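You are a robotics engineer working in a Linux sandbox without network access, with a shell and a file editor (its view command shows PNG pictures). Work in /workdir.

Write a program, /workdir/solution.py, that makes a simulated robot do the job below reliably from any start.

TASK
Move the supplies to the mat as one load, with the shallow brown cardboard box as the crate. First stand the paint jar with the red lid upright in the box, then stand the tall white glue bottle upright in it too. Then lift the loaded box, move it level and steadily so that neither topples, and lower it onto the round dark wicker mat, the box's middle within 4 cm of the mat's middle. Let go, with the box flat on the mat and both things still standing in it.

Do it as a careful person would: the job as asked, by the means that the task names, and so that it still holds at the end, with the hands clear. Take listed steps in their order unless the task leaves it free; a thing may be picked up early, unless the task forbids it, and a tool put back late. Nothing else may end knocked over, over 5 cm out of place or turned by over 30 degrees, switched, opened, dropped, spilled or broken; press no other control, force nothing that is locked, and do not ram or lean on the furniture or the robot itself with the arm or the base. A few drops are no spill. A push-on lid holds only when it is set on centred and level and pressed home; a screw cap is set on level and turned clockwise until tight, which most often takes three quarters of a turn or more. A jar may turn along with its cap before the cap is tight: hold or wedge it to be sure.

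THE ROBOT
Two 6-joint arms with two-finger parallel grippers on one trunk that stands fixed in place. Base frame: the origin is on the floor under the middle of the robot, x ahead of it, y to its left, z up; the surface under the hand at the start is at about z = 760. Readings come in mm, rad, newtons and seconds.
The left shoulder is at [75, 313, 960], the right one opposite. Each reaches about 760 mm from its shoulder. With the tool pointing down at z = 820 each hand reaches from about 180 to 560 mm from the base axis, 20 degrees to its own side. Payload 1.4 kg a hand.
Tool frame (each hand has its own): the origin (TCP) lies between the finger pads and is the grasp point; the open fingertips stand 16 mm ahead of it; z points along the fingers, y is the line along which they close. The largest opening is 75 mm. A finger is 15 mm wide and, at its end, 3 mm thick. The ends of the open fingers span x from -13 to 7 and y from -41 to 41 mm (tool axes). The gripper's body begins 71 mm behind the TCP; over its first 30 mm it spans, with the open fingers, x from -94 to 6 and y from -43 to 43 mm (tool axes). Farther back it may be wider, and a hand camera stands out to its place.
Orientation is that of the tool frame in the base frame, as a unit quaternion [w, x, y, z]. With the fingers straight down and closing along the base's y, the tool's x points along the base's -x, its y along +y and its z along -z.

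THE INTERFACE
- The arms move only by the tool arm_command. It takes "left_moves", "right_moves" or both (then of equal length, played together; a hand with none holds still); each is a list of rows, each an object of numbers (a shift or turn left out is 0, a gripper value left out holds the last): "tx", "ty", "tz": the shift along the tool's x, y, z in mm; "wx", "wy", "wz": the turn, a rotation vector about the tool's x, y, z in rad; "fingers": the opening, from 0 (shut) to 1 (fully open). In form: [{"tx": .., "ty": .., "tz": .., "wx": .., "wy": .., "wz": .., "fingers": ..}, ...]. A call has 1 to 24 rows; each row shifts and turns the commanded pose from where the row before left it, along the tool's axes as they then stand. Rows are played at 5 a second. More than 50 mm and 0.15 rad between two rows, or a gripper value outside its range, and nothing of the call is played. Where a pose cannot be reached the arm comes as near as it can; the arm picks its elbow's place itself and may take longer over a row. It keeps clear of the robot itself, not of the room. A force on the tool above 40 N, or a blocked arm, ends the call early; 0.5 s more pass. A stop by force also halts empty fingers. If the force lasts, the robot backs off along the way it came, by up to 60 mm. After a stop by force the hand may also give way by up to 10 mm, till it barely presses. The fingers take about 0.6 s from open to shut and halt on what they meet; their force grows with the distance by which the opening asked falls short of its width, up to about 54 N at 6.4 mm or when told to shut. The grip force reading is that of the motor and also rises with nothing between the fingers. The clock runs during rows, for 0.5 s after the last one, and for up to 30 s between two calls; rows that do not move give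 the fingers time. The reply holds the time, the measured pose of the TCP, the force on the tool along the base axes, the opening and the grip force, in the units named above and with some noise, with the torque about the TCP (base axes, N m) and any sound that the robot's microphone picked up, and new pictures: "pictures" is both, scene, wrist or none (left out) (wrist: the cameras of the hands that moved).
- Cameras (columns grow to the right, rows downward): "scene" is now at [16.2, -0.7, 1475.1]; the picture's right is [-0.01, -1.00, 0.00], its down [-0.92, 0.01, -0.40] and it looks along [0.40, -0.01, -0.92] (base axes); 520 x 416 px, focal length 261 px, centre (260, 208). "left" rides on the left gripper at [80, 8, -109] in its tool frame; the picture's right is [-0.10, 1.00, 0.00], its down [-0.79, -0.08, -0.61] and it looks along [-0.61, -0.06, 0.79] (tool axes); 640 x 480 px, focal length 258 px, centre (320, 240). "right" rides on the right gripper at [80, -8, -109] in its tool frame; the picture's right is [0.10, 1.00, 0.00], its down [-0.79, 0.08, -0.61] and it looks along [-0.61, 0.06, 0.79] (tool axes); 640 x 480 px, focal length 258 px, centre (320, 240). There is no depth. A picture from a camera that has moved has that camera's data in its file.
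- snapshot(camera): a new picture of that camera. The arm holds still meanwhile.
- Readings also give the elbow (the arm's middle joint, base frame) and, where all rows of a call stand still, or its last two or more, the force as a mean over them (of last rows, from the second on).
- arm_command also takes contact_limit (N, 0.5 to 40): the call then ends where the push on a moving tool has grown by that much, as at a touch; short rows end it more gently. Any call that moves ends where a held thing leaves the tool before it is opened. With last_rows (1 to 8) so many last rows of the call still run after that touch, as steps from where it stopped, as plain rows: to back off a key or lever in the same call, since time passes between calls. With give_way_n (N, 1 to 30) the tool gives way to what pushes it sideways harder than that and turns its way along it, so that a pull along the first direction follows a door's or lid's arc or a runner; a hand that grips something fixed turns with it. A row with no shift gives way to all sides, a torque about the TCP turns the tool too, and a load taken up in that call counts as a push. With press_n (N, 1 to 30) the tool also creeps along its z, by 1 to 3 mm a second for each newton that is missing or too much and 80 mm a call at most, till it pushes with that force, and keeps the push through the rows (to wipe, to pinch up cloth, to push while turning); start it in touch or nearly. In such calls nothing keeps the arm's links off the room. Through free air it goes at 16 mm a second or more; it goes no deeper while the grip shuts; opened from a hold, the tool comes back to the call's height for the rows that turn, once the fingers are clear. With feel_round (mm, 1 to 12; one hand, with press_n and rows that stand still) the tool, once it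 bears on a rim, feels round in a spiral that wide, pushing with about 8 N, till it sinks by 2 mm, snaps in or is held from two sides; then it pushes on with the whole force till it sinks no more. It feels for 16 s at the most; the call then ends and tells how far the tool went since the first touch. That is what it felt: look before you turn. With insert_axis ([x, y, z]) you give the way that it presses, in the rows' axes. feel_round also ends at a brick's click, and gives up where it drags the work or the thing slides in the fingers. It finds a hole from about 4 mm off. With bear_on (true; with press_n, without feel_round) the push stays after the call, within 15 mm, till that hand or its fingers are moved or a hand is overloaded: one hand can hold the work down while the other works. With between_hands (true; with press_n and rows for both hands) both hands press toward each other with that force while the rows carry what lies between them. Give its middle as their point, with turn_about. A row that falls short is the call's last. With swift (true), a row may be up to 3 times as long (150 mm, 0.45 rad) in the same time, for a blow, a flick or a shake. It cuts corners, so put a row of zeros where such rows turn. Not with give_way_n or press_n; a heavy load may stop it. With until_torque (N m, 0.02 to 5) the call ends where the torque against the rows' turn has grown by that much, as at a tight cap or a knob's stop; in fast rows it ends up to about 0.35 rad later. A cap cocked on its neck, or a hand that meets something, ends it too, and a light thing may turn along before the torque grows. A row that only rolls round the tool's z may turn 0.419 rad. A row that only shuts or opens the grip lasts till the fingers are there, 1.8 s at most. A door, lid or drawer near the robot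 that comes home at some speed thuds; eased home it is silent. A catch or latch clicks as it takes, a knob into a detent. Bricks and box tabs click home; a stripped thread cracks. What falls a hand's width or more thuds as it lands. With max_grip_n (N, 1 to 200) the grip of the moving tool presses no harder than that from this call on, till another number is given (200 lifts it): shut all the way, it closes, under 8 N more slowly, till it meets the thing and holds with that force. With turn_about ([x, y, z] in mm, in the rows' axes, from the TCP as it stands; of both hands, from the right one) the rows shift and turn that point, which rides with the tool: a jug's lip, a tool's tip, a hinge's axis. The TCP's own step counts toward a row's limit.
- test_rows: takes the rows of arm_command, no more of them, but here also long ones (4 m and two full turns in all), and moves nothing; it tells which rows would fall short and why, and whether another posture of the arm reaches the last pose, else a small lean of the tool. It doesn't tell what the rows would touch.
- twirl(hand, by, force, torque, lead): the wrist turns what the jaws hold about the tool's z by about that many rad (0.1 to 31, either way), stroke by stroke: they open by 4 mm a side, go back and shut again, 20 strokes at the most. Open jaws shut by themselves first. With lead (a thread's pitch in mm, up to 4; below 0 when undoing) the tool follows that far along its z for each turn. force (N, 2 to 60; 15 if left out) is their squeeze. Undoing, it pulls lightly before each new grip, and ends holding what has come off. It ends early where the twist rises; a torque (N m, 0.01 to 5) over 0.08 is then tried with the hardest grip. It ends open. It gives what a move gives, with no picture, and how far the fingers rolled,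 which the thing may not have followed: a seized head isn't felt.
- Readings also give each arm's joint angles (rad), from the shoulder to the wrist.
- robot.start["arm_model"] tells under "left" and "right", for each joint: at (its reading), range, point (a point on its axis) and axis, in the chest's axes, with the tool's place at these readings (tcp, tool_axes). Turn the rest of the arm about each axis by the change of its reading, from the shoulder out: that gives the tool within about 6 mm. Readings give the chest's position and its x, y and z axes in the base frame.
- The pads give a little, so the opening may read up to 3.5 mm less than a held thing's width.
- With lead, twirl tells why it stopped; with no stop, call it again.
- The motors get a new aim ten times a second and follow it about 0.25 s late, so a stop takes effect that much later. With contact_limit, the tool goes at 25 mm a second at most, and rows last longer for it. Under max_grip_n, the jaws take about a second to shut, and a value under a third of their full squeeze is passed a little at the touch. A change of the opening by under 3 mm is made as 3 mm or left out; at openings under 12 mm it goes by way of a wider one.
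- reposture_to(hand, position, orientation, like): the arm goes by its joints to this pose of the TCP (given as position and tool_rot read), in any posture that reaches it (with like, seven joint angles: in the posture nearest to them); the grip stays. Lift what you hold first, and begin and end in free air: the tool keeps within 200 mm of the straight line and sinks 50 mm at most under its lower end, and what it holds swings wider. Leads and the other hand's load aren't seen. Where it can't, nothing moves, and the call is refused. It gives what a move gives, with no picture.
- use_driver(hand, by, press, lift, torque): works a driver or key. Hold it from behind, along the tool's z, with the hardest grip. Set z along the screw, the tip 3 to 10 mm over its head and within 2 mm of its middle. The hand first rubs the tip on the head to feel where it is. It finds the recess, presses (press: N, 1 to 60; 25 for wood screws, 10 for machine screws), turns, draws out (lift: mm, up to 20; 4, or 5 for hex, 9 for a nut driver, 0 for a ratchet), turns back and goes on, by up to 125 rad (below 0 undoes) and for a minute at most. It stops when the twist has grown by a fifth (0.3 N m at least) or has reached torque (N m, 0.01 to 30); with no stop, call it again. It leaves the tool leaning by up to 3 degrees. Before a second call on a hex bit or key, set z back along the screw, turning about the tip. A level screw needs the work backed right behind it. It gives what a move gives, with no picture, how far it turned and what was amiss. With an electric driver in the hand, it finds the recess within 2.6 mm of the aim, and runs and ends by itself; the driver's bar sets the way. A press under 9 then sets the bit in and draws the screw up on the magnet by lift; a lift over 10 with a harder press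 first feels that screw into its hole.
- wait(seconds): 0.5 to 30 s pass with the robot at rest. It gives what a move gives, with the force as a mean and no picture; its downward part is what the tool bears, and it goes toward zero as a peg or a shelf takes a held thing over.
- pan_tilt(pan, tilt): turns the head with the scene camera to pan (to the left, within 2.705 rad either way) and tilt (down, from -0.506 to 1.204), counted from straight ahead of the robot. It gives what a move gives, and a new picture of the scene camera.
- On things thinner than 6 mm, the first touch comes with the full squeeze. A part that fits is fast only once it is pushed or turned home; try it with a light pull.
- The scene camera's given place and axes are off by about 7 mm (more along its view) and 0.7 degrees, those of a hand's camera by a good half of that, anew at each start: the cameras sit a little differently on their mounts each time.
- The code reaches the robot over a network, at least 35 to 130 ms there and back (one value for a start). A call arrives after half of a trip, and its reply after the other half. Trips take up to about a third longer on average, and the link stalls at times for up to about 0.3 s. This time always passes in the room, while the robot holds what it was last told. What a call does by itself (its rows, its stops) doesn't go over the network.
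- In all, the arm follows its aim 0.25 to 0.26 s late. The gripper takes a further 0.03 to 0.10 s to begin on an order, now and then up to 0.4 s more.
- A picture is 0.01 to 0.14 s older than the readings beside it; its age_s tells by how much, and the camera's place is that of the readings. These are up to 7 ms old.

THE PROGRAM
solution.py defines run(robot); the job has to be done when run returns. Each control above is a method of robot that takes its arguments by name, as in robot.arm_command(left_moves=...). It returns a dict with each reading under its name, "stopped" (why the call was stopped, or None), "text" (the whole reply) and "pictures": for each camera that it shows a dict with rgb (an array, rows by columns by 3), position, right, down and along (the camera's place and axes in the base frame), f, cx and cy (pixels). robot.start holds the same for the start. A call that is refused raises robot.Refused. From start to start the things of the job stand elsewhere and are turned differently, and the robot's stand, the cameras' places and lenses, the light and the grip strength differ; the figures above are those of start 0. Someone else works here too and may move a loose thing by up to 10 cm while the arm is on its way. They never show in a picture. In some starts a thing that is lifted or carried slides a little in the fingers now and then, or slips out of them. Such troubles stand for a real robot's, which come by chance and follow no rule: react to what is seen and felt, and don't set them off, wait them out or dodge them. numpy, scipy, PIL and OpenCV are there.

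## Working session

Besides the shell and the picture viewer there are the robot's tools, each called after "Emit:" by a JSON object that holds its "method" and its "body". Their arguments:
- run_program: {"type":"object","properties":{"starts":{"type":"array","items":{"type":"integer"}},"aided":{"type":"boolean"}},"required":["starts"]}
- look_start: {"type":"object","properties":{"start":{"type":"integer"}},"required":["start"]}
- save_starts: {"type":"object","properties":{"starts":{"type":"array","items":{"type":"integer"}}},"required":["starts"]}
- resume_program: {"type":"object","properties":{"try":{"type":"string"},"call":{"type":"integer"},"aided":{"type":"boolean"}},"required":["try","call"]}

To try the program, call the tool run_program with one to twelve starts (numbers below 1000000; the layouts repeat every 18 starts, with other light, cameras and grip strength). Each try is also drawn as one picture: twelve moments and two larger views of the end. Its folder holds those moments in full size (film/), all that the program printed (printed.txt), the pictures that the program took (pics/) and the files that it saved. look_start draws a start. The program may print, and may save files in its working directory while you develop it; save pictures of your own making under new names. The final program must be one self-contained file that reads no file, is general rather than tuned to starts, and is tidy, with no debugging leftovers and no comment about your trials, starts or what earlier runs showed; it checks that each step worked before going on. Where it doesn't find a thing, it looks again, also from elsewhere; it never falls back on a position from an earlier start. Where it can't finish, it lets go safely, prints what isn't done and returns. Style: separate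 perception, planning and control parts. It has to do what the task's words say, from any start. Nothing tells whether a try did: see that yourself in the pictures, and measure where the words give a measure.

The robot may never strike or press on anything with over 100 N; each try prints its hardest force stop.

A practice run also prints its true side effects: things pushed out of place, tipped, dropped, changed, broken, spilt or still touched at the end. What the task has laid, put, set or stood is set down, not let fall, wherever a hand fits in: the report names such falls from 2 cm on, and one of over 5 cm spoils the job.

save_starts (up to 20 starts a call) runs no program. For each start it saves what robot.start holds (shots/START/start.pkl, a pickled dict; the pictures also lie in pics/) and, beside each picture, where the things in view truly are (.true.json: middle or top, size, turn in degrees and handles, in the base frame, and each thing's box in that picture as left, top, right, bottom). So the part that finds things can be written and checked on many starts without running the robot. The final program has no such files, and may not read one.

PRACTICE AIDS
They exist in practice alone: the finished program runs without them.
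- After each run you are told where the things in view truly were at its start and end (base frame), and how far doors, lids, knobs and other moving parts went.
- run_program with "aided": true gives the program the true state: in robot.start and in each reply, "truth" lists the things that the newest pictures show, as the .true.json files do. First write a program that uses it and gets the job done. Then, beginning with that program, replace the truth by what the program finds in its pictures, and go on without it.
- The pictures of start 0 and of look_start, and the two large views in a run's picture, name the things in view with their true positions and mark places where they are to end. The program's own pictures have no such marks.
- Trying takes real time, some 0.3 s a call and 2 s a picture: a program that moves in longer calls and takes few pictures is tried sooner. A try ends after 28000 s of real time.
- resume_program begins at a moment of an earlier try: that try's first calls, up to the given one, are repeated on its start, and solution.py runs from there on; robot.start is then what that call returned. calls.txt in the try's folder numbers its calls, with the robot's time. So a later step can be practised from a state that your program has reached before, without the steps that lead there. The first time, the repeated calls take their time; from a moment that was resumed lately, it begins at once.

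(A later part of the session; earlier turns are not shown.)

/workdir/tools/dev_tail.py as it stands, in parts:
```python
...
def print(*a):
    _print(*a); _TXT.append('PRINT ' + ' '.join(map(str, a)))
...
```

```bash
cd /workdir; grep -l "box is not\|box has slid\|left the tool" runs/*/printed.txt | while read f; do echo "$f: $(grep Setback $f | sort | uniq -c | tr '\n' ';' | cut -c1-230)"; done | grep -v "^runs/00" | head -50 | cut -c1-250
```

```text
runs/012_start25/printed.txt:       1 Setback: stopped in row 6 (left hand): the held thing left the tool;
runs/014_start200/printed.txt:       1 Setback: the box has slid down to the fingertips;
runs/014_start203/printed.txt:       1 Setback: stopped in row 10 (left hand): the held thing left the tool;      1 Setback: stopped in row 5 (left hand): the held thing left the tool;
runs/014_start207/printed.txt:       1 Setback: stopped in row 6 (left hand): the held thing left the tool;      1 Setback: the bottle has slid down to the fingertips;
runs/014_start209/printed.txt:       1 Setback: the box has slid down to the fingertips;
runs/014_start210/printed.txt:       1 Setback: stopped in row 5 (right hand): the held thing left the tool;
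runs/014_start211/printed.txt:       1 Setback: stopped in row 5 (left hand): the held thing left the tool;
runs/015_start207/printed.txt:       1 Setback: the box has slid down to the fingertips;
runs/015_start44/printed.txt:       1 Setback: stopped in row 7 (left hand): the held thing left the tool;      1 Setback: the jar has slid down to the fingertips;
runs/016_start305/printed.txt:       1 Setback: stopped in row 6 (left hand): the held thing left the tool;     14 Setback: the right hand fell short;
runs/016_start307/printed.txt:       1 Setback: stopped in row 5 (left hand): the held thing left the tool;      1 Setback: stopped in row 7 (left hand): the held thing left the tool;      1 Setback: the right hand fell short;
runs/016_start310/printed.txt:       1 Setback: stopped in row 7 (left hand): the held thing left the tool;
runs/017_start307/printed.txt:       1 Setback: stopped in row 4 (right hand): the held thing left the tool;
runs/018_start322/printed.txt:       1 Setback: stopped in row 5 (left hand): the held thing left the tool;      1 Setback: stopped in row 6 (left hand): the held thing left the tool;
runs/018_start323/printed.txt:       1 Setback: stopped in row 6 (left hand): the held thing left the tool;
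runs/018_start324/printed.txt:       1 Setback: stopped in row 5 (left hand): the held thing left the tool;      1 Setback: the bottle has slid down to the fingertips;
runs/018_start329/printed.txt:       1 Setback: stopped in row 5 (left hand): the held thing left the tool;      1 Setback: the box has slid down to the fingertips;
runs/019_start326/printed.txt:      13 Setback: the left hand does not see the bottle;
runs/019_start331/printed.txt:      14 Setback: the left hand does not see the jar;
runs/020_start1000/printed.txt:       1 Setback: stopped in row 11 (right hand): the held thing left the tool;     11 Setback: the right hand does not see the bottle;
runs/020_start1003/printed.txt:       1 Setback: stopped in row 5 (left hand): the held thing left the tool;
runs/020_start1007/printed.txt:       1 Setback: stopped in row 5 (right hand): the held thing left the tool;      1 Setback: stopped in row 8 (right hand): the held thing left the tool;      1 Setback: the left hand does not see the jar;
runs/020_start1008/printed.txt:       1 Setback: the box has slid down to the fingertips;
runs/020_start1009/printed.txt:       1 Setback: stopped in row 4 (right hand): the held thing left the tool;      1 Setback: stopped in row 7 (right hand): the held thing left the tool;
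runs/020_start1011/printed.txt:       1 Setback: the bottle has slid down to the fingertips;      1 Setback: the box is not seen in the fingers;     10 Setback: the left hand does not see the bottle;
```

```bash
cd /workdir; python -c "import mujoco; print(mujoco.__version__)"; cat tools/tip_tail.py | head -60; cat tools/sumup.sh; cat tools/show.py | head -40
```

```text
3.10.0

_run_plain = _run
def _run(robot):
    job = Job(robot); job.survey()
    name = 'bottle' if job.things['box'][0, 3] < 465 else 'jar'
    job.overlook('left', job.things[name][:3, 3]); job.look('box', rough=True)
    g = plan_grasps(job.arm.chain, job.things, name, 0)[0]
    job.reach_for(name, g); job.seize(name)
    job.bring(raised(job.origin, 15), 50, borne=1)
    tool = job.arm.pose
    tipped = nudged(make_pose(job.origin[:3, 3] + [0, 0, 30], job.origin[:3, :3]), np.r_[0, 0, 0, (-35 if name == 'bottle' else -55) * DEG * tool[:3, 1]])
    job.bring(tipped, 50)
    job.arm.grip(FULL_OPENING); job.held = {}
    job.arm.wait(1); job.park()
    print('tipped', name, _tr([name]))
    class R:
        pass
    robot.start = dict(robot.start, **{k: v for k, v in robot.last.items() if k.startswith(('left_', 'right_'))})
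    _run_plain(robot)
#!/bin/bash
# sumup.sh NNN : carry tilt, retries in the fits, slides
for d in /workdir/runs/$1_start*; do
 echo -n "${d##*start}: carry "; grep -E " r bring" $d/trace.txt | grep -oE " t[0-9]+ z[0-9]+" | tr -d '\n' | sed 's/ t/ /g; s/ z7/@/g; s/ z8/@+/g'
 echo -n " | refits $(grep -c 'see\*' $d/trace.txt) setbacks $(grep -c 'PRINT Setback' $d/trace.txt)"; echo
done
"""show.py run call call ... : fitted outlines over the pictures"""
import sys,pickle
exec(open('view/final.py').read())
from PIL import Image
def draw(pic,info,label,scale=1):
    v=View(pic); im=pic['rgb'].copy()
    im=cv2.resize(im,None,fx=scale,fy=scale,interpolation=cv2.INTER_CUBIC)
    if info:
        v.camera=info['camera']
        for n,p in info['bodies'].items():
            for col,c,_ in (SHAPES[n].parts if n in SHAPES else []):
                pts,_=v.outline(transform(p,c),gap=5)
                if len(pts):
                    for x,y in (v.project(pts)[0]+.5)*scale-.5:
                        if abs(x)<3e3 and abs(y)<3e3: cv2.circle(im,(int(round(x)),int(round(y))),1,(0,255,0),-1)
    cv2.putText(im,label,(8,22),0,.7,(255,255,0),2)
    return im
if __name__=='__main__':
    ims=[]
    for a in sys.argv[1:]:
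        if 'start' in a: L=pickle.load(open(f'runs/{a}/log.pkl','rb')); continue
        e=L[int(a)]
        for cam,pic in e[2]['pictures'].items():
            im=draw(pic,e[4] if len(e)>4 else None,a,1.0)
            c=np.zeros((480,640,3),np.uint8); c[:im.shape[0],:im.shape[1]]=im[:480,:640]; ims.append(c)
    while len(ims)%2: ims.append(ims[0]*0)
    Image.fromarray(np.vstack([np.hstack(ims[i:i+2]) for i in range(0,len(ims),2)])).save('view/a.png')
```

```bash
cd /workdir; python - <<'E'
from PIL import Image
fs=['runs/020_start1000/pics/%s_right.png'%n for n in ('080','099','101','116')]
im=Image.new('RGB',(1280,960))
for i,f in enumerate(fs): im.paste(Image.open(f),((i%2)*640,(i//2)*480))
im.save('view/a.png')
E
```

```text
(no output)
```

View /workdir/view/a.png

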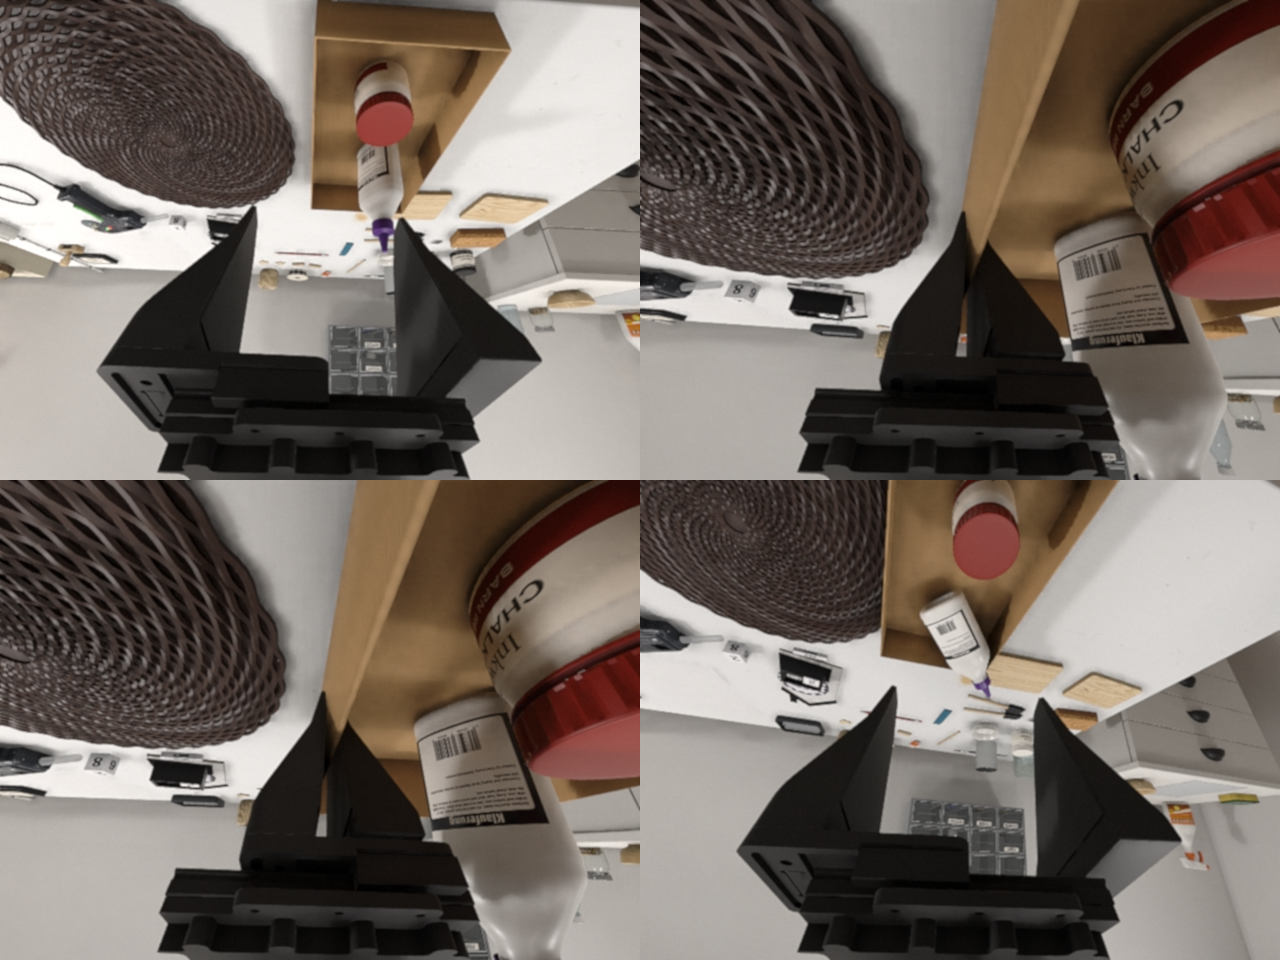

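```bash
cd /workdir; cat > tools/drop.py <<'E'
"""My own toy model: the loaded box hangs in a pinch, the pinch lets it slip; does the bottle stay up?"""
import mujoco, numpy as np, sys
def mesh():
    a=np.arange(24)*2*np.pi/24
    c,s=np.sign(np.cos(a))*np.abs(np.cos(a))**.8,np.sign(np.sin(a))*np.abs(np.sin(a))**.8
    R=[(29,17,0),(33,21,5),(33,21,100),(14,14,131),(14,14,148),(3,3,175)]
    return ' '.join('%.5f'%v for rx,ry,z in R for x,y in zip(c,s) for v in (rx*x/1e3,ry*y/1e3,z/1e3))
M=mesh()
def trial(rng,lift=30,tip=20,bottle=(42,14),yaw=None,jar=(-60,-8),mode=None,noise=3,trace=False):
    yaw=rng.uniform(0,np.pi) if yaw is None else np.radians(yaw+rng.normal(0,10))
    b=np.array(bottle,float)+rng.normal(0,noise,2); j=np.array(jar,float)+rng.normal(0,noise,2)
    ex=np.hypot(33*np.cos(yaw),21*np.sin(yaw))+2; ey=np.hypot(33*np.sin(yaw),21*np.cos(yaw))+2
    b=np.clip(b,[-137+ex,-82+ey],[137-ex,82-ey]); j=np.clip(j,[-105,-50],[105,50])
    px=(2.8*b[0]+2*j[0])/5.6+rng.normal(0,4)
    maty=rng.uniform(-310,-60); mode=rng.integers(3) if mode is None else mode
    L=(lift+rng.normal(0,2))/1e3
    fing=''.join(f'''<body pos="0 {s*0.0016} 0"><joint name="f{s}" type="slide" axis="0 {s} 0" damping="60" armature=".3" range="-0.0016 0.03"/>
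      <geom name="p{s}" type="mesh" mesh="fin{s}" mass=".03" friction="1.2 .005 .0001" priority="1" contype="2" conaffinity="1" solref="0.005 1"/></body>''' for s in (-1,1))
    fm=lambda s:' '.join('%.4f %.4f %.4f'%(x/1e3,s*y/1e3,z/1e3) for x,z,t in ((-6,0,3),(6,4,3),(-42,76,20),(22,108,20)) for y in (0,t))
    xml=f'''<mujoco><option timestep="0.001" cone="elliptic" impratio="10" integrator="implicitfast"/>
    <asset><mesh name="b" vertex="{M}"/><mesh name="fin-1" vertex="{fm(-1)}"/><mesh name="fin1" vertex="{fm(1)}"/></asset>
    <default><geom friction="0.7 .005 .0001" solref="0.008 1"/></default>
    <worldbody><geom type="plane" size="1 1 .1"/><geom type="cylinder" size=".195 .004" pos=".05 {maty/1e3} .004"/>
    <body name="box" pos="0 0 {L}"><freejoint/><geom type="box" size=".14 .085 .002" pos="0 0 .002" mass=".04"/>
     <geom type="box" size=".14 .0015 .028" pos="0 .0835 .032" mass=".012"/><geom type="box" size=".14 .0015 .028" pos="0 -.0835 .032" mass=".012"/>
     <geom type="box" size=".0015 .082 .028" pos=".1385 0 .032" mass=".008"/><geom type="box" size=".0015 .082 .028" pos="-.1385 0 .032" mass=".008"/></body>
    <body name="bot" pos="{b[0]/1e3} {b[1]/1e3} {L+.004}" euler="0 0 {np.degrees(yaw)}"><freejoint/><inertial pos="0 0 .064" mass=".28" diaginertia="4.6e-4 5.1e-4 1.1e-4"/><geom type="mesh" mesh="b"/></body>
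    <body name="jar" pos="{j[0]/1e3} {j[1]/1e3} {L+.038}"><freejoint/><geom type="cylinder" size=".031 .034" mass=".2"/></body>
    <body name="hand" pos="{px/1e3} -.0835 {L+tip/1e3}" gravcomp="1"><inertial pos="0 0 .1" mass="1.5" diaginertia=".02 .02 .02"/>
     <joint name="z" type="slide" axis="0 0 1" stiffness="400" damping="35" frictionloss="1"/>
     <joint name="y" type="slide" axis="0 1 0" stiffness="400" damping="35" frictionloss="1"/>
     <joint name="rx" axis="1 0 0" pos="0 0 .17" stiffness="10" damping="1.2" frictionloss=".05"/>
     <joint name="ry" axis="0 1 0" pos="0 0 .17" stiffness="10" damping="1.2" frictionloss=".05"/>{fing}</body>
    </worldbody><equality><joint joint1="f1" joint2="f-1"/></equality></mujoco>'''
    m=mujoco.MjModel.from_xml_string(xml); d=mujoco.MjData(m)
    dof=lambda n:m.joint(n).dofadr[0]
    d.qfrc_applied[dof('z')]=5.5+.6; d.qfrc_applied[dof('rx')]=2.75*(b[1]+83.5)/1e3+1.96*(j[1]+83.5)/1e3+.065
    F=54*rng.uniform(.8,1.1)
    def grip(f): d.qfrc_applied[dof('f1')]=d.qfrc_applied[dof('f-1')]=-f
    grip(F); mujoco.mj_step(m,d,400)
    T=rng.uniform(.3,1.2)
    if mode==0: m.geom('p1').friction[0]=m.geom('p-1').friction[0]=rng.uniform(.005,.035)
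    elif mode==1: grip(rng.uniform(0.5,4))
    else: grip(-rng.uniform(2,10))
    roll=0; worst=0
    for k in range(200):
        mujoco.mj_step(m,d,10)
        if mode<2 and k==int(T*100): grip(F); m.geom('p1').friction[0]=m.geom('p-1').friction[0]=1.2
        roll=max(roll,np.degrees(np.arccos(min(1,d.body('box').xmat[8])))); t=np.degrees(np.arccos(min(1,d.body('bot').xmat[8]))); worst=max(worst,t)
        if trace and k%10==0: print(k,d.body('box').xpos.round(3),round(roll,1),round(t,1))
    return t>np.degrees(np.arccos(min(1,d.body('box').xmat[8])))+8,roll,worst,mode
def study(label,n=45,**k):
    rng=np.random.default_rng(1)
    r=np.array([trial(rng,mode=i%3,**k) for i in range(n)],float)
    print('%-34s'%label,' | '.join('fell %2d/%d roll %4.1f lean %4.1f'%(r[r[:,3]==m,0].sum(),(r[:,3]==m).sum(),np.median(r[r[:,3]==m,1]),np.median(r[r[:,3]==m,2])) for m in range(3)),flush=True)
if __name__=='__main__':
    study('now'); study('lift 20',lift=20); study('lift 15',lift=15); study('deep',tip=10); study('deep lift 20',tip=10,lift=20)
    study('wide across',yaw=90); study('wide along',yaw=0)
E
time python tools/drop.py
```

```text
now                                fell  1/15 roll  0.8 lean  4.1 | fell 11/15 roll  9.4 lean 61.5 | fell  9/15 roll  4.4 lean 44.8
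lift 20                            fell  0/15 roll  0.4 lean  1.8 | fell 11/15 roll  5.9 lean 55.4 | fell  5/15 roll  3.3 lean  9.1
lift 15                            fell  0/15 roll  0.3 lean  1.0 | fell 10/15 roll  4.3 lean 58.2 | fell  2/15 roll  3.3 lean  6.3
deep                               fell  0/15 roll  0.6 lean  4.6 | fell 12/15 roll  9.1 lean 58.4 | fell  8/15 roll  5.2 lean 44.1
deep lift 20                       fell  0/15 roll  0.4 lean  2.1 | fell 11/15 roll  5.7 lean 46.3 | fell  5/15 roll  4.0 lean  8.3
wide across                        fell  0/15 roll  0.8 lean  4.4 | fell 10/15 roll  9.4 lean 57.5 | fell  5/15 roll  4.6 lean 12.4
wide along                         fell  3/15 roll  0.8 lean  4.0 | fell 15/15 roll  9.9 lean 52.8 | fell  8/15 roll  4.3 lean 42.8
real	1m5.324s
user	1m3.444s
sys	0m0.360s
```

```bash
cd /workdir; cat > /tmp/s1.py <<'E'
import sys; sys.path.insert(0,'tools')
from drop import *
if sys.argv[1]=='a':
    study('left wall (33+6)',bottle=(42,43),jar=(-60,-20))
    study('left wall wide across',bottle=(42,43),jar=(-60,-20),yaw=90)
    study('left wall wide along',bottle=(42,55),jar=(-60,-20),yaw=0)
    study('far left corner',bottle=(98,43),jar=(-60,-20))
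    study('far left corner wide across',bottle=(110,43),jar=(-60,-20),yaw=90)
    study('far left corner jar beside',bottle=(98,43),jar=(25,35))
    study('far left corner lift 20',bottle=(98,43),jar=(-60,-20),lift=20)
else:
    study('right side',bottle=(70,-20),jar=(-90,-8))
    study('far right corner',bottle=(98,-43),jar=(-100,-20))
    study('far right corner lift 20',bottle=(98,-43),jar=(-100,-20),lift=20)
    study('far wall',bottle=(98,0),jar=(-100,-20))
    study('wide across lift 20',yaw=90,lift=20)
    study('left wall lift 20',bottle=(42,43),jar=(-60,-20),lift=20)
    study('left wall wide across lift 20',bottle=(42,43),jar=(-60,-20),yaw=90,lift=20)
E
python /tmp/s1.py a > /tmp/a.txt & python /tmp/s1.py b > /tmp/b.txt; wait; cat /tmp/a.txt /tmp/b.txt
```

```text
left wall (33+6)                   fell  1/15 roll  1.0 lean  4.2 | fell 13/15 roll  9.8 lean 66.8 | fell  1/15 roll  4.2 lean  8.5
left wall wide across              fell  0/15 roll  0.9 lean  3.3 | fell 11/15 roll  9.8 lean 63.0 | fell  0/15 roll  4.5 lean  7.3
left wall wide along               fell  0/15 roll  0.9 lean  4.4 | fell 13/15 roll  9.9 lean 68.3 | fell  1/15 roll  4.4 lean  7.3
far left corner                    fell  1/15 roll  0.9 lean  3.3 | fell 12/15 roll  9.7 lean 65.3 | fell  2/15 roll  4.2 lean  8.4
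far left corner wide across        fell  0/15 roll  0.8 lean  2.9 | fell  8/15 roll  9.8 lean 57.0 | fell  1/15 roll  4.2 lean  6.9
far left corner jar beside         fell  1/15 roll  1.2 lean  4.1 | fell 15/15 roll 10.9 lean 66.7 | fell  0/15 roll  4.6 lean  8.6
far left corner lift 20            fell  0/15 roll  0.5 lean  2.1 | fell 10/15 roll  6.5 lean 65.8 | fell  1/15 roll  3.3 lean  7.9
right side                         fell  0/15 roll  0.5 lean  1.7 | fell 10/15 roll  8.7 lean 50.9 | fell  5/15 roll  3.9 lean 11.8
far right corner                   fell  0/15 roll  0.3 lean  1.1 | fell  8/15 roll  8.0 lean 28.2 | fell  3/15 roll  2.3 lean  7.9
far right corner lift 20           fell  0/15 roll  0.3 lean  0.5 | fell  5/15 roll  4.5 lean  8.5 | fell  1/15 roll  1.6 lean  4.7
far wall                           fell  0/15 roll  0.5 lean  2.6 | fell 11/15 roll  8.9 lean 51.2 | fell  6/15 roll  4.7 lean 11.9
wide across lift 20                fell  0/15 roll  0.4 lean  1.7 | fell  8/15 roll  6.0 lean 35.7 | fell  1/15 roll  3.3 lean  8.4
left wall lift 20                  fell  0/15 roll  0.6 lean  2.0 | fell 12/15 roll  6.3 lean 66.6 | fell  1/15 roll  3.2 lean  6.9
left wall wide across lift 20      fell  0/15 roll  0.7 lean  1.4 | fell 11/15 roll  6.4 lean 65.5 | fell  0/15 roll  3.4 lean  6.6
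```

```bash
cd /workdir; for r in 014_start200 014_start209 014_start210 015_start207 017_start307 018_start329; do echo "== $r"; grep -v "bias\|see" runs/$r/trace.txt | grep -B5 -A2 "PRINT Setback: the box\|PRINT Setback: stopped in row . (right" | cut -c1-170; done; echo; grep -h "slide" runs/01[4-8]*/trace.txt | wc -l
```

```text
== 014_start200
== 014_start209
== 014_start210
== 015_start207
          slide [ 0.2 -0.1  0.1] [-0.   0.1  0.1]
          held [10.  6.  0.] lean [ 0.8 -0.5]
 87 167.7 r bring     to [ 471. -194.  825.] err [10.8 15.9 15.8] [ 3.8 -3.5  1.1] w 2.0/51 b1 box [469. -97.] y178 t0 z768
          slide [25.1 -1.6 27.6] [ 4.9  3.3 -1. ]
          held [-5. 61. 22.] lean [ 0.8 -0.5]
PRINT Setback: the box has slid down to the fingertips
 90 173.4 r touch_down to [ 482. -178.  835.] err [0.  0.1 4.9] [-0.2 -0.2  0.1] w 2.0/51 b0 box [470. -97.] y178 t0 z768
 92 176.3 r grip (38.0,) w 38.0/0 jar [408. -98.] y163 t0 z772 | bottle [510. -81.] y-61 t0 z772 | box [470. -97.] y178 t0 z768
== 017_start307
 82 154.0 r bring     to [477. -29. 824.] err [ 0.1 -1.3 -7.2] [-0.7  0.3 -0.1] w 2.5/50 b1 
          slide [ 1.  -0.1  0.6] [ 1.   0.6 -0.2]
          held  lean [1.4 1.9]
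   STOPPED stopped in row 4 (right hand): the held thing left the tool; the commanded pose is now the measured one
 84 156.5 r bring     to [478. -29. 825.] err [14.9 13.3 24. ] [ 3.8 -4.2 -0.3] w 0.0/38 b1 
PRINT Setback: stopped in row 4 (right hand): the held thing left the tool
 87 160.1 r grip (38.0,) w 38.1/0 
 88 162.1 r rise      to [493. -19. 907.] err [ -1.5  -1.1 -10.2] [-0.9  1.1  0. ] w 38.1/0 b0 
== 018_start329
          slide [ 0.4 -0.2 -0.3] [-0.1 -0.   0. ]
          held  lean [0.2 0.3]
 97 188.0 r bring     to [ 514. -231.  823.] err [3.9 2.4 9.6] [ 0.9 -1.4  0.6] w 2.4/60 b1 
          slide [ 9.1 -0.7 27. ] [ 0.4  3.2 -0.5]
          held  lean [0.2 0.3]
PRINT Setback: the box has slid down to the fingertips
100 193.7 r touch_down to [ 518. -229.  827.] err [-1.1 -4.   0.2] [-0.9 -0.2  0. ] w 2.0/60 b0 
101 195.1 r touch_down to [ 518. -229.  821.] err [-1.1 -2.   5.6] [-1.  -0.2  0.2] w 2.0/60 b0 

721grep: runs/014_start200/trace.txt: No such file or directory
grep: runs/014_start209/trace.txt: No such file or directory
grep: runs/014_start210/trace.txt: No such file or directory
```

```bash
cd /workdir; python - <<'E'
s=open('tools/drop.py').read()
s=s.replace('''<joint name="rx" axis="1 0 0" pos="0 0 .17" stiffness="10" damping="1.2" frictionloss=".05"/>''','''<joint name="rx" axis="1 0 0" pos="0 0 .2" stiffness="7.5" damping="0.9" frictionloss=".05"/>''')
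s=s.replace('''<joint name="ry" axis="0 1 0" pos="0 0 .17" stiffness="10" damping="1.2" frictionloss=".05"/>''','''<joint name="ry" axis="0 1 0" pos="-.087 0 .19" stiffness="7" damping="0.9" frictionloss=".05"/>''')
s=s.replace("    F=54*","    d.qfrc_applied[dof('ry')]=-.48; speed=rng.uniform(0,vmax)\n    F=54*")
s=s.replace("noise=3,","noise=3,vmax=.06,")
s=s.replace("grip(F); mujoco.mj_step(m,d,400)","grip(F); y=0\n    for k in range(60):\n        y-=speed*.01*min(1,k/30); d.qfrc_applied[dof('y')]=400*y; mujoco.mj_step(m,d,10)")
s=s.replace("        mujoco.mj_step(m,d,10)\n        if mode<2","        y-=speed*.01*(k<80); d.qfrc_applied[dof('y')]=400*y; mujoco.mj_step(m,d,10)\n        if mode<2")
s=s.replace("rng.uniform(.005,.035)","rng.uniform(.002,.035)")
s=s.replace("mode=i%3","mode=modes[i%len(modes)]").replace("def study(label,n=45,","def study(label,n=80,modes=(0,0,0,2),").replace("for m in range(3))","for m in sorted(set(modes)))")
s=s.replace("np.median(r[r[:,3]==m,1]),np.median(r[r[:,3]==m,2])","np.percentile(r[r[:,3]==m,1],75),np.percentile(r[r[:,3]==m,2],75)")
open('tools/drop.py','w').write(s)
E
cat > /tmp/s1.py <<'E'
import sys; sys.path.insert(0,'tools')
from drop import *
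W=dict(bottle=(42,43),jar=(-60,-20))
if sys.argv[1]=='a':
    study('now'); study('deep',tip=10); study('lift 22',lift=22); study('deep lift 22',tip=10,lift=22); study('deep lift 18',tip=10,lift=18);study('deep wide across',tip=10,yaw=90)
else:
    study('left wall',**W); study('left wall deep',tip=10,**W);study('left wall deep 22',tip=10,lift=22,**W); study('corner deep 22',bottle=(98,43),jar=(-60,-20),tip=10,lift=22);study('corner deep',bottle=(98,43),jar=(-60,-20),tip=10);study('deep wide across 22',tip=10,yaw=90,lift=22)
E
python /tmp/s1.py a > /tmp/a.txt & python /tmp/s1.py b > /tmp/b.txt; wait; cat /tmp/a.txt /tmp/b.txt
```

```text
now                                fell  8/60 roll  3.8 lean  7.9 | fell  8/20 roll  6.5 lean 45.5
deep                               fell 10/60 roll  4.6 lean  8.3 | fell  7/20 roll  7.6 lean 46.4
lift 22                            fell  0/60 roll  4.6 lean  5.0 | fell  8/20 roll  5.2 lean 45.7
deep lift 22                       fell  0/60 roll  4.3 lean  4.7 | fell  6/20 roll  5.5 lean 44.9
deep lift 18                       fell  0/60 roll  4.1 lean  4.2 | fell  5/20 roll  4.8 lean 21.4
deep wide across                   fell  2/60 roll  4.6 lean  6.2 | fell  4/20 roll  7.7 lean 15.4
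left wall                          fell  5/60 roll  3.7 lean  8.6 | fell  3/20 roll  5.8 lean 20.1
left wall deep                     fell  8/60 roll  4.7 lean  8.9 | fell  5/20 roll  7.0 lean 18.5
left wall deep 22                  fell  1/60 roll  4.4 lean  5.1 | fell  5/20 roll  5.6 lean 16.9
corner deep 22                     fell  1/60 roll  4.3 lean  5.3 | fell  4/20 roll  4.7 lean 17.5
corner deep                        fell 10/60 roll  4.7 lean  8.2 | fell  4/20 roll  6.3 lean 18.0
deep wide across 22                fell  0/60 roll  4.1 lean  4.6 | fell  0/20 roll  4.9 lean 12.3
```

```bash
cd /workdir; grep -v "bias\|slide\|held" runs/018_start326/trace.txt | sed -n '28,62p' | cut -c1-130
```

```text
 29  52.5 l rise      to [369.  49. 875.] err [-0.8  1.9 -6.7] [0.5 0.3 0.1] w 74.6/0 b0 
 30  54.5 l hover     to [ 368.   51. 1015.] err [-0.4  0.6  0.5] [ 0.3 -0.   0.1] w 74.6/0 b0 
 31  59.7 l park      to [ 200.  600. 1015.] err [-0.8  0.8  3.3] [ 0.2 -0.1 -0.1] w 74.6/0 b0 
 32       see mat 75/83; box 67/68; jar 16/16; bottle 9/9
 33  63.1 l grip (75.0,) w 74.6/0 
 34  66.9 l hover     to [ 283.  213. 1015.] err [-1.3  0.1  1.6] [-0.  -0.4  0.4] w 74.6/0 b0 
 35       see mat 82/82; box 144/147; jar 39/39; bottle 29/31
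 36  70.2 l hover     to [ 392.  371. 1015.] err [-1.3 -1.   0.5] [-0.2  0.2 -0.1] w 74.6/0 b0 
 37       see mat 5/5; box 87/91; bottle 36/36
 38  72.5 l reach_for to [392. 372. 970.] err [-1.6  0.1  0.7] [0.1 0.3 0.1] w 74.6/0 b0 
 39       see box 86/88; bottle 46/46
 40  75.7 l reach_for to [392. 372. 908.] err [-0.7  1.7  1.4] [ 0.2 -0.1  0. ] w 74.6/0 b0 
 41       see box 77/79; bottle 60/61
 42  79.1 l grip (0, 40) w 28.8/37 
 43       see box 78/80
 44  81.8 l bring     to [393. 372. 923.] err [ 0.9  0.2 -2.5] [ 0.2 -0.2 -0.3] w 28.8/37 b1 
 45  83.8 l bring     to [394. 372. 998.] err [ 0.6 -0.2 -2.3] [-0.   0.1  0. ] w 28.8/37 b1 
 46       see box 81/83
 47  87.6 l bring     to [465. 240. 997.] err [0.2 1.1 4.2] [-0.2 -0.2  0.5] w 28.8/37 b1 
 48       see mat 36/36; box 112/115; jar 20/20
 49  91.6 l bring     to [478.  69. 998.] err [ 0.1 -0.6  2.9] [-0.2 -0.2 -0. ] w 28.8/37 b1 
 50       see mat 111/111; box 90/92
 51  95.1 l bring     to [476.  66. 922.] err [ 0.1 -2.5  0.2] [-0.1 -0.1 -0.3] w 28.8/37 b1 
 52  97.1 l bring     to [476.  66. 910.] err [0.5 0.5 1.8] [0.  0.3 0.2] w 28.8/37 b0 
 53  98.4 l touch_down to [477.  66. 905.] err [ 1.6 -1.5  6. ] [-0.3 -0.4 -0.1] w 28.8/37 b0 
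 55 100.8 l grip (75.0,) w 74.9/0 
 56 102.8 l rise      to [479.  65. 972.] err [ 0.8 -0.5 -0.7] [-0.1 -0.2 -0. ] w 74.9/0 b0 
 57 104.2 l hover     to [ 462.   74. 1015.] err [ 0.9 -0.1  0.8] [-0.  -0.2 -0. ] w 74.9/0 b0 
 58 109.6 l park      to [ 200.  600. 1015.] err [0.8 2.6 0.5] [ 0.2 -0.  -0.4] w 74.9/0 b0 
 59       see mat 75/83; box 63/67; jar 15/16; bottle 9/9
 60 112.7 r grip (75.0,) w 74.9/0 
 61 118.1 r hover     to [ 305.   23. 1015.] err [-0.8 -0.9  0.2] [ 0.3  0.2 -0.4] w 74.9/0 b0 
 62       see mat 130/131; box 143/144; jar 47/47; bottle 25/26
 63 120.4 r grip (38.0,) w 37.9/0 
 64 122.2 r hover     to [ 408.  -45. 1015.] err [2.7 1.7 2.2] [ 0.3 -0.7 -0.3] w 37.9/0 b0 
```

```bash
cd /workdir; python tools/show.py 018_start326 35 37 39 46 48 50
```

```text
(no output)
```

View /workdir/view/a.png

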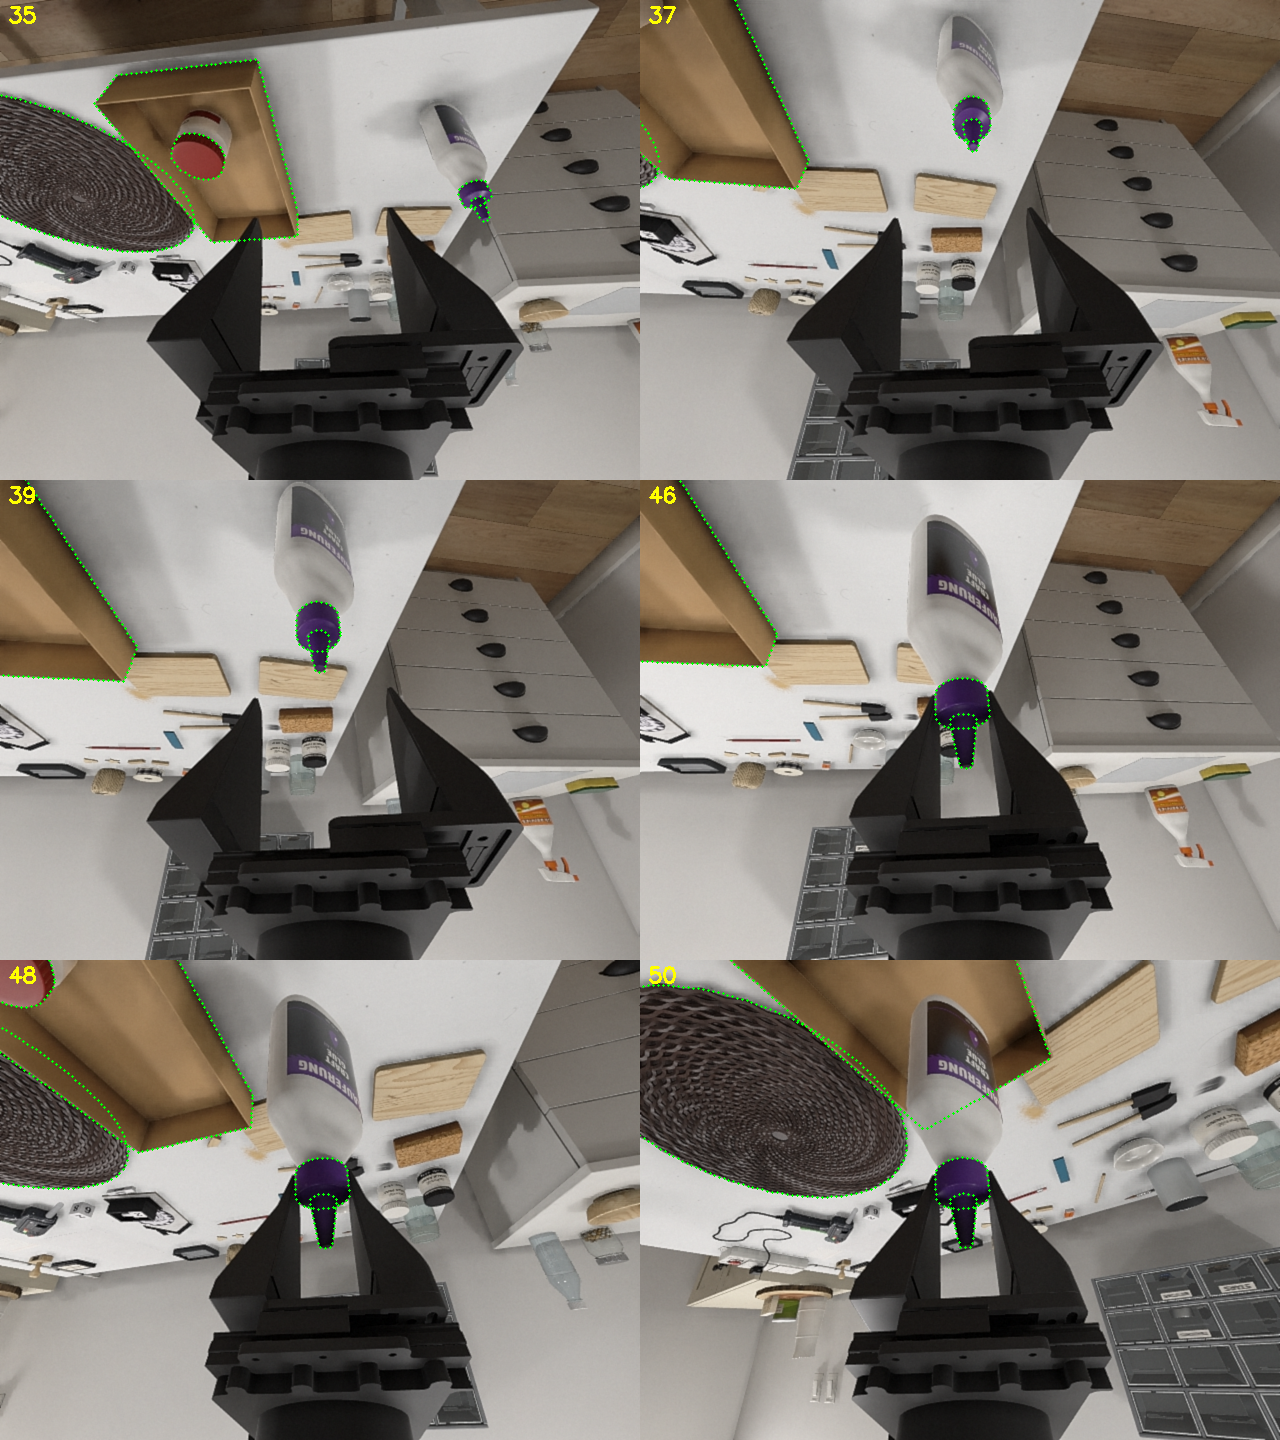

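```bash
cd /workdir; cat > /tmp/s1.py <<'E'
import sys; sys.path.insert(0,'tools')
from drop import *
k=dict(n=160)
if sys.argv[1]=='a':
    for L in (20,24,28,36): study(f'lift {L}',lift=L,**k)
    study('36 right side',lift=36,bottle=(70,-15),jar=(-85,-15),**k)
else:
    for L in (20,28,36): study(f'lift {L} across',lift=L,yaw=90,**k)
    study('36 across 25 off',lift=36,yaw=65,**k); study('20 right side',lift=20,bottle=(70,-15),jar=(-85,-15),**k)
E
python /tmp/s1.py a > /tmp/a.txt & python /tmp/s1.py b > /tmp/b.txt; wait; cat /tmp/a.txt /tmp/b.txt
```

```text
lift 20                            fell  1/120 roll  4.4 lean  4.9 | fell 12/40 roll  4.7 lean 45.2
lift 24                            fell  6/120 roll  4.5 lean  6.6 | fell 13/40 roll  5.2 lean 45.1
lift 28                            fell 13/120 roll  4.3 lean  8.2 | fell 15/40 roll  5.5 lean 45.8
lift 36                            fell 35/120 roll  3.6 lean 44.0 | fell 18/40 roll  6.7 lean 46.7
36 right side                      fell 16/120 roll  3.1 lean  7.9 | fell 21/40 roll  6.0 lean 54.9
lift 20 across                     fell  0/120 roll  4.1 lean  4.7 | fell  1/40 roll  4.8 lean  9.7
lift 28 across                     fell  3/120 roll  4.1 lean  5.5 | fell  7/40 roll  6.8 lean 14.4
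lift 36 across                     fell 18/120 roll  3.5 lean 11.9 | fell 10/40 roll  9.6 lean 25.5
36 across 25 off                   fell 27/120 roll  3.6 lean 12.5 | fell 15/40 roll  9.7 lean 59.3
20 right side                      fell  1/120 roll  4.3 lean  4.4 | fell  9/40 roll  4.2 lean 11.8
```

```bash
cd /workdir; cat > /tmp/s1.py <<'E'
import sys; sys.path.insert(0,'tools')
from drop import *
k=dict(n=60,modes=(0,),vmax=0.001)
R=dict(bottle=(70,-15),jar=(-85,-15)); W=dict(bottle=(42,43),jar=(-60,-20))
for L in ((35,55) if sys.argv[1]=='a' else (45,30)):
    study(f'lift {L}',lift=L,**k); study(f'lift {L} deep',lift=L,tip=10,**k); study(f'lift {L} across',lift=L,yaw=90,**k)
    study(f'lift {L} right',lift=L,**R,**k); study(f'lift {L} right deep across',lift=L,tip=10,yaw=90,**R,**k); study(f'lift {L} left wall',lift=L,**W,**k)
E
python /tmp/s1.py a > /tmp/a.txt & python /tmp/s1.py b > /tmp/b.txt; wait; cat /tmp/a.txt /tmp/b.txt
```

```text
lift 35                            fell 17/60 roll  3.7 lean 43.0
lift 35 deep                       fell 14/60 roll  1.7 lean 13.3
lift 35 across                     fell 13/60 roll  3.6 lean 12.9
lift 35 right                      fell  7/60 roll  3.1 lean  7.7
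lift 35 right deep across          fell  2/60 roll  1.1 lean  5.8
lift 35 left wall                  fell 11/60 roll  4.1 lean 14.6
lift 55                            fell 37/60 roll  4.8 lean 48.5
lift 55 deep                       fell 38/60 roll  4.7 lean 51.3
lift 55 across                     fell 36/60 roll  4.7 lean 61.6
lift 55 right                      fell 28/60 roll  3.9 lean 57.8
lift 55 right deep across          fell 28/60 roll  3.9 lean 66.8
lift 55 left wall                  fell 12/60 roll  5.0 lean 23.1
lift 45                            fell 33/60 roll  4.5 lean 54.1
lift 45 deep                       fell 31/60 roll  4.1 lean 54.0
lift 45 across                     fell 26/60 roll  4.3 lean 56.9
lift 45 right                      fell 22/60 roll  3.9 lean 56.9
lift 45 right deep across          fell 13/60 roll  3.2 lean 11.6
lift 45 left wall                  fell  7/60 roll  4.5 lean 18.0
lift 30                            fell  9/60 roll  2.9 lean  9.7
lift 30 deep                       fell  5/60 roll  1.2 lean  7.6
lift 30 across                     fell  8/60 roll  2.8 lean  9.0
lift 30 right                      fell  1/60 roll  1.3 lean  4.1
lift 30 right deep across          fell  1/60 roll  0.8 lean  3.6
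lift 30 left wall                  fell  5/60 roll  3.0 lean 10.1
```

```bash
cd /workdir; cat > /tmp/s1.py <<'E'
import sys; sys.path.insert(0,'tools')
from drop import *
k=dict(n=80)
L=55 if sys.argv[1]=='a' else 38
study(f'{L} wall y43',lift=L,bottle=(42,43),jar=(-60,-20),**k)
study(f'{L} wall touching',lift=L,bottle=(42,70),jar=(-60,-20),**k)
study(f'{L} wall touching across',lift=L,bottle=(42,70),jar=(-60,-20),yaw=90,**k)
study(f'{L} wall touching along',lift=L,bottle=(42,70),jar=(-60,-20),yaw=0,**k)
study(f'{L} corner touching',lift=L,bottle=(130,70),jar=(-90,-20),**k)
study(f'{L} corner 6 mm',lift=L,bottle=(98,43),jar=(-90,-20),**k)
study(f'{L} corner, jar right',lift=L,bottle=(130,70),jar=(100,-23),**k)
study(f'{L} corner, jar behind',lift=L,bottle=(130,70),jar=(32,45),**k)
E
python /tmp/s1.py a > /tmp/a.txt & python /tmp/s1.py b > /tmp/b.txt; wait; cat /tmp/a.txt /tmp/b.txt
```

```text
55 wall y43                        fell  9/60 roll  4.7 lean 16.8 | fell  7/20 roll  8.1 lean 34.7
55 wall touching                   fell  4/60 roll  5.4 lean 10.6 | fell  6/20 roll  7.8 lean 43.8
55 wall touching across            fell  6/60 roll  6.5 lean  8.7 | fell  6/20 roll  8.6 lean 55.8
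55 wall touching along             fell  7/60 roll  4.5 lean 12.6 | fell  5/20 roll  8.6 lean 31.1
55 corner touching                 fell  1/60 roll  5.3 lean  9.5 | fell  6/20 roll  7.5 lean 64.5
55 corner 6 mm                     fell  8/60 roll  4.9 lean 16.6 | fell  5/20 roll  8.4 lean 23.3
55 corner, jar right               fell  2/60 roll  5.9 lean  8.8 | fell  3/20 roll  7.8 lean 18.1
55 corner, jar behind              fell  0/60 roll  7.5 lean 11.8 | fell  5/20 roll 12.4 lean 21.0
38 wall y43                        fell  5/60 roll  4.1 lean 11.4 | fell  6/20 roll  6.8 lean 21.8
38 wall touching                   fell  0/60 roll  3.8 lean  6.2 | fell  1/20 roll  6.7 lean  9.8
38 wall touching across            fell  0/60 roll  4.2 lean  5.8 | fell  0/20 roll  6.5 lean  7.2
38 wall touching along             fell  0/60 roll  4.3 lean  6.8 | fell  3/20 roll  6.5 lean 13.8
38 corner touching                 fell  0/60 roll  3.9 lean  6.1 | fell  1/20 roll  7.1 lean 10.3
38 corner 6 mm                     fell  3/60 roll  3.9 lean 10.7 | fell  5/20 roll  6.5 lean 20.3
38 corner, jar right               fell  0/60 roll  4.0 lean  5.5 | fell  1/20 roll  7.3 lean 10.7
38 corner, jar behind              fell  0/60 roll  4.8 lean  6.9 | fell  0/20 roll 10.0 lean 11.5
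```

```bash
cd /workdir; sed -i 's/21\*np.sin(yaw))+2; ey=np.hypot(33\*np.sin(yaw),21\*np.cos(yaw))+2/21*np.sin(yaw))+rng.uniform(1.5,6); ey=np.hypot(33*np.sin(yaw),21*np.cos(yaw))+rng.uniform(1.5,6)/' tools/drop.py; cat > /tmp/s1.py <<'E'
import sys; sys.path.insert(0,'tools')
from drop import *
k=dict(n=160)
L=55 if sys.argv[1]=='a' else 44
study(f'{L} wall',lift=L,bottle=(42,58),jar=(-60,-8),**k)
study(f'{L} far corner',lift=L,bottle=(113,58),jar=(-80,-8),**k)
study(f'{L} near corner',lift=L,bottle=(-113,58),jar=(80,-8),**k)
study(f'{L} near corner deep',lift=L,bottle=(-113,58),jar=(80,-8),tip=11,**k)
study(f'{L} near corner jar right',lift=L,bottle=(-113,58),jar=(90,-28),**k)
E
python /tmp/s1.py a > /tmp/a.txt & python /tmp/s1.py b > /tmp/b.txt; wait; cat /tmp/a.txt /tmp/b.txt
```

```text
55 wall                            fell 14/120 roll  6.6 lean 11.3 | fell 11/40 roll  9.1 lean 29.9
55 far corner                      fell  6/120 roll  6.1 lean 10.6 | fell  8/40 roll  8.5 lean 18.2
55 near corner                     fell  2/120 roll  5.3 lean 10.9 | fell 10/40 roll  9.4 lean 28.3
55 near corner deep                fell  1/120 roll  5.0 lean 10.1 | fell  7/40 roll 15.7 lean 17.6
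55 near corner jar right           fell  2/120 roll  4.9 lean 10.1 | fell  8/40 roll  7.5 lean 15.2
44 wall                            fell  6/120 roll  4.8 lean  8.4 | fell  6/40 roll  8.4 lean 12.0
44 far corner                      fell  2/120 roll  4.6 lean  7.7 | fell  2/40 roll  7.7 lean 11.0
44 near corner                     fell  2/120 roll  4.8 lean  9.1 | fell  2/40 roll  7.6 lean 11.6
44 near corner deep                fell  1/120 roll  4.3 lean  7.4 | fell  2/40 roll 11.6 lean 12.8
44 near corner jar right           fell  1/120 roll  4.5 lean  8.7 | fell  3/40 roll  6.6 lean 10.1
```

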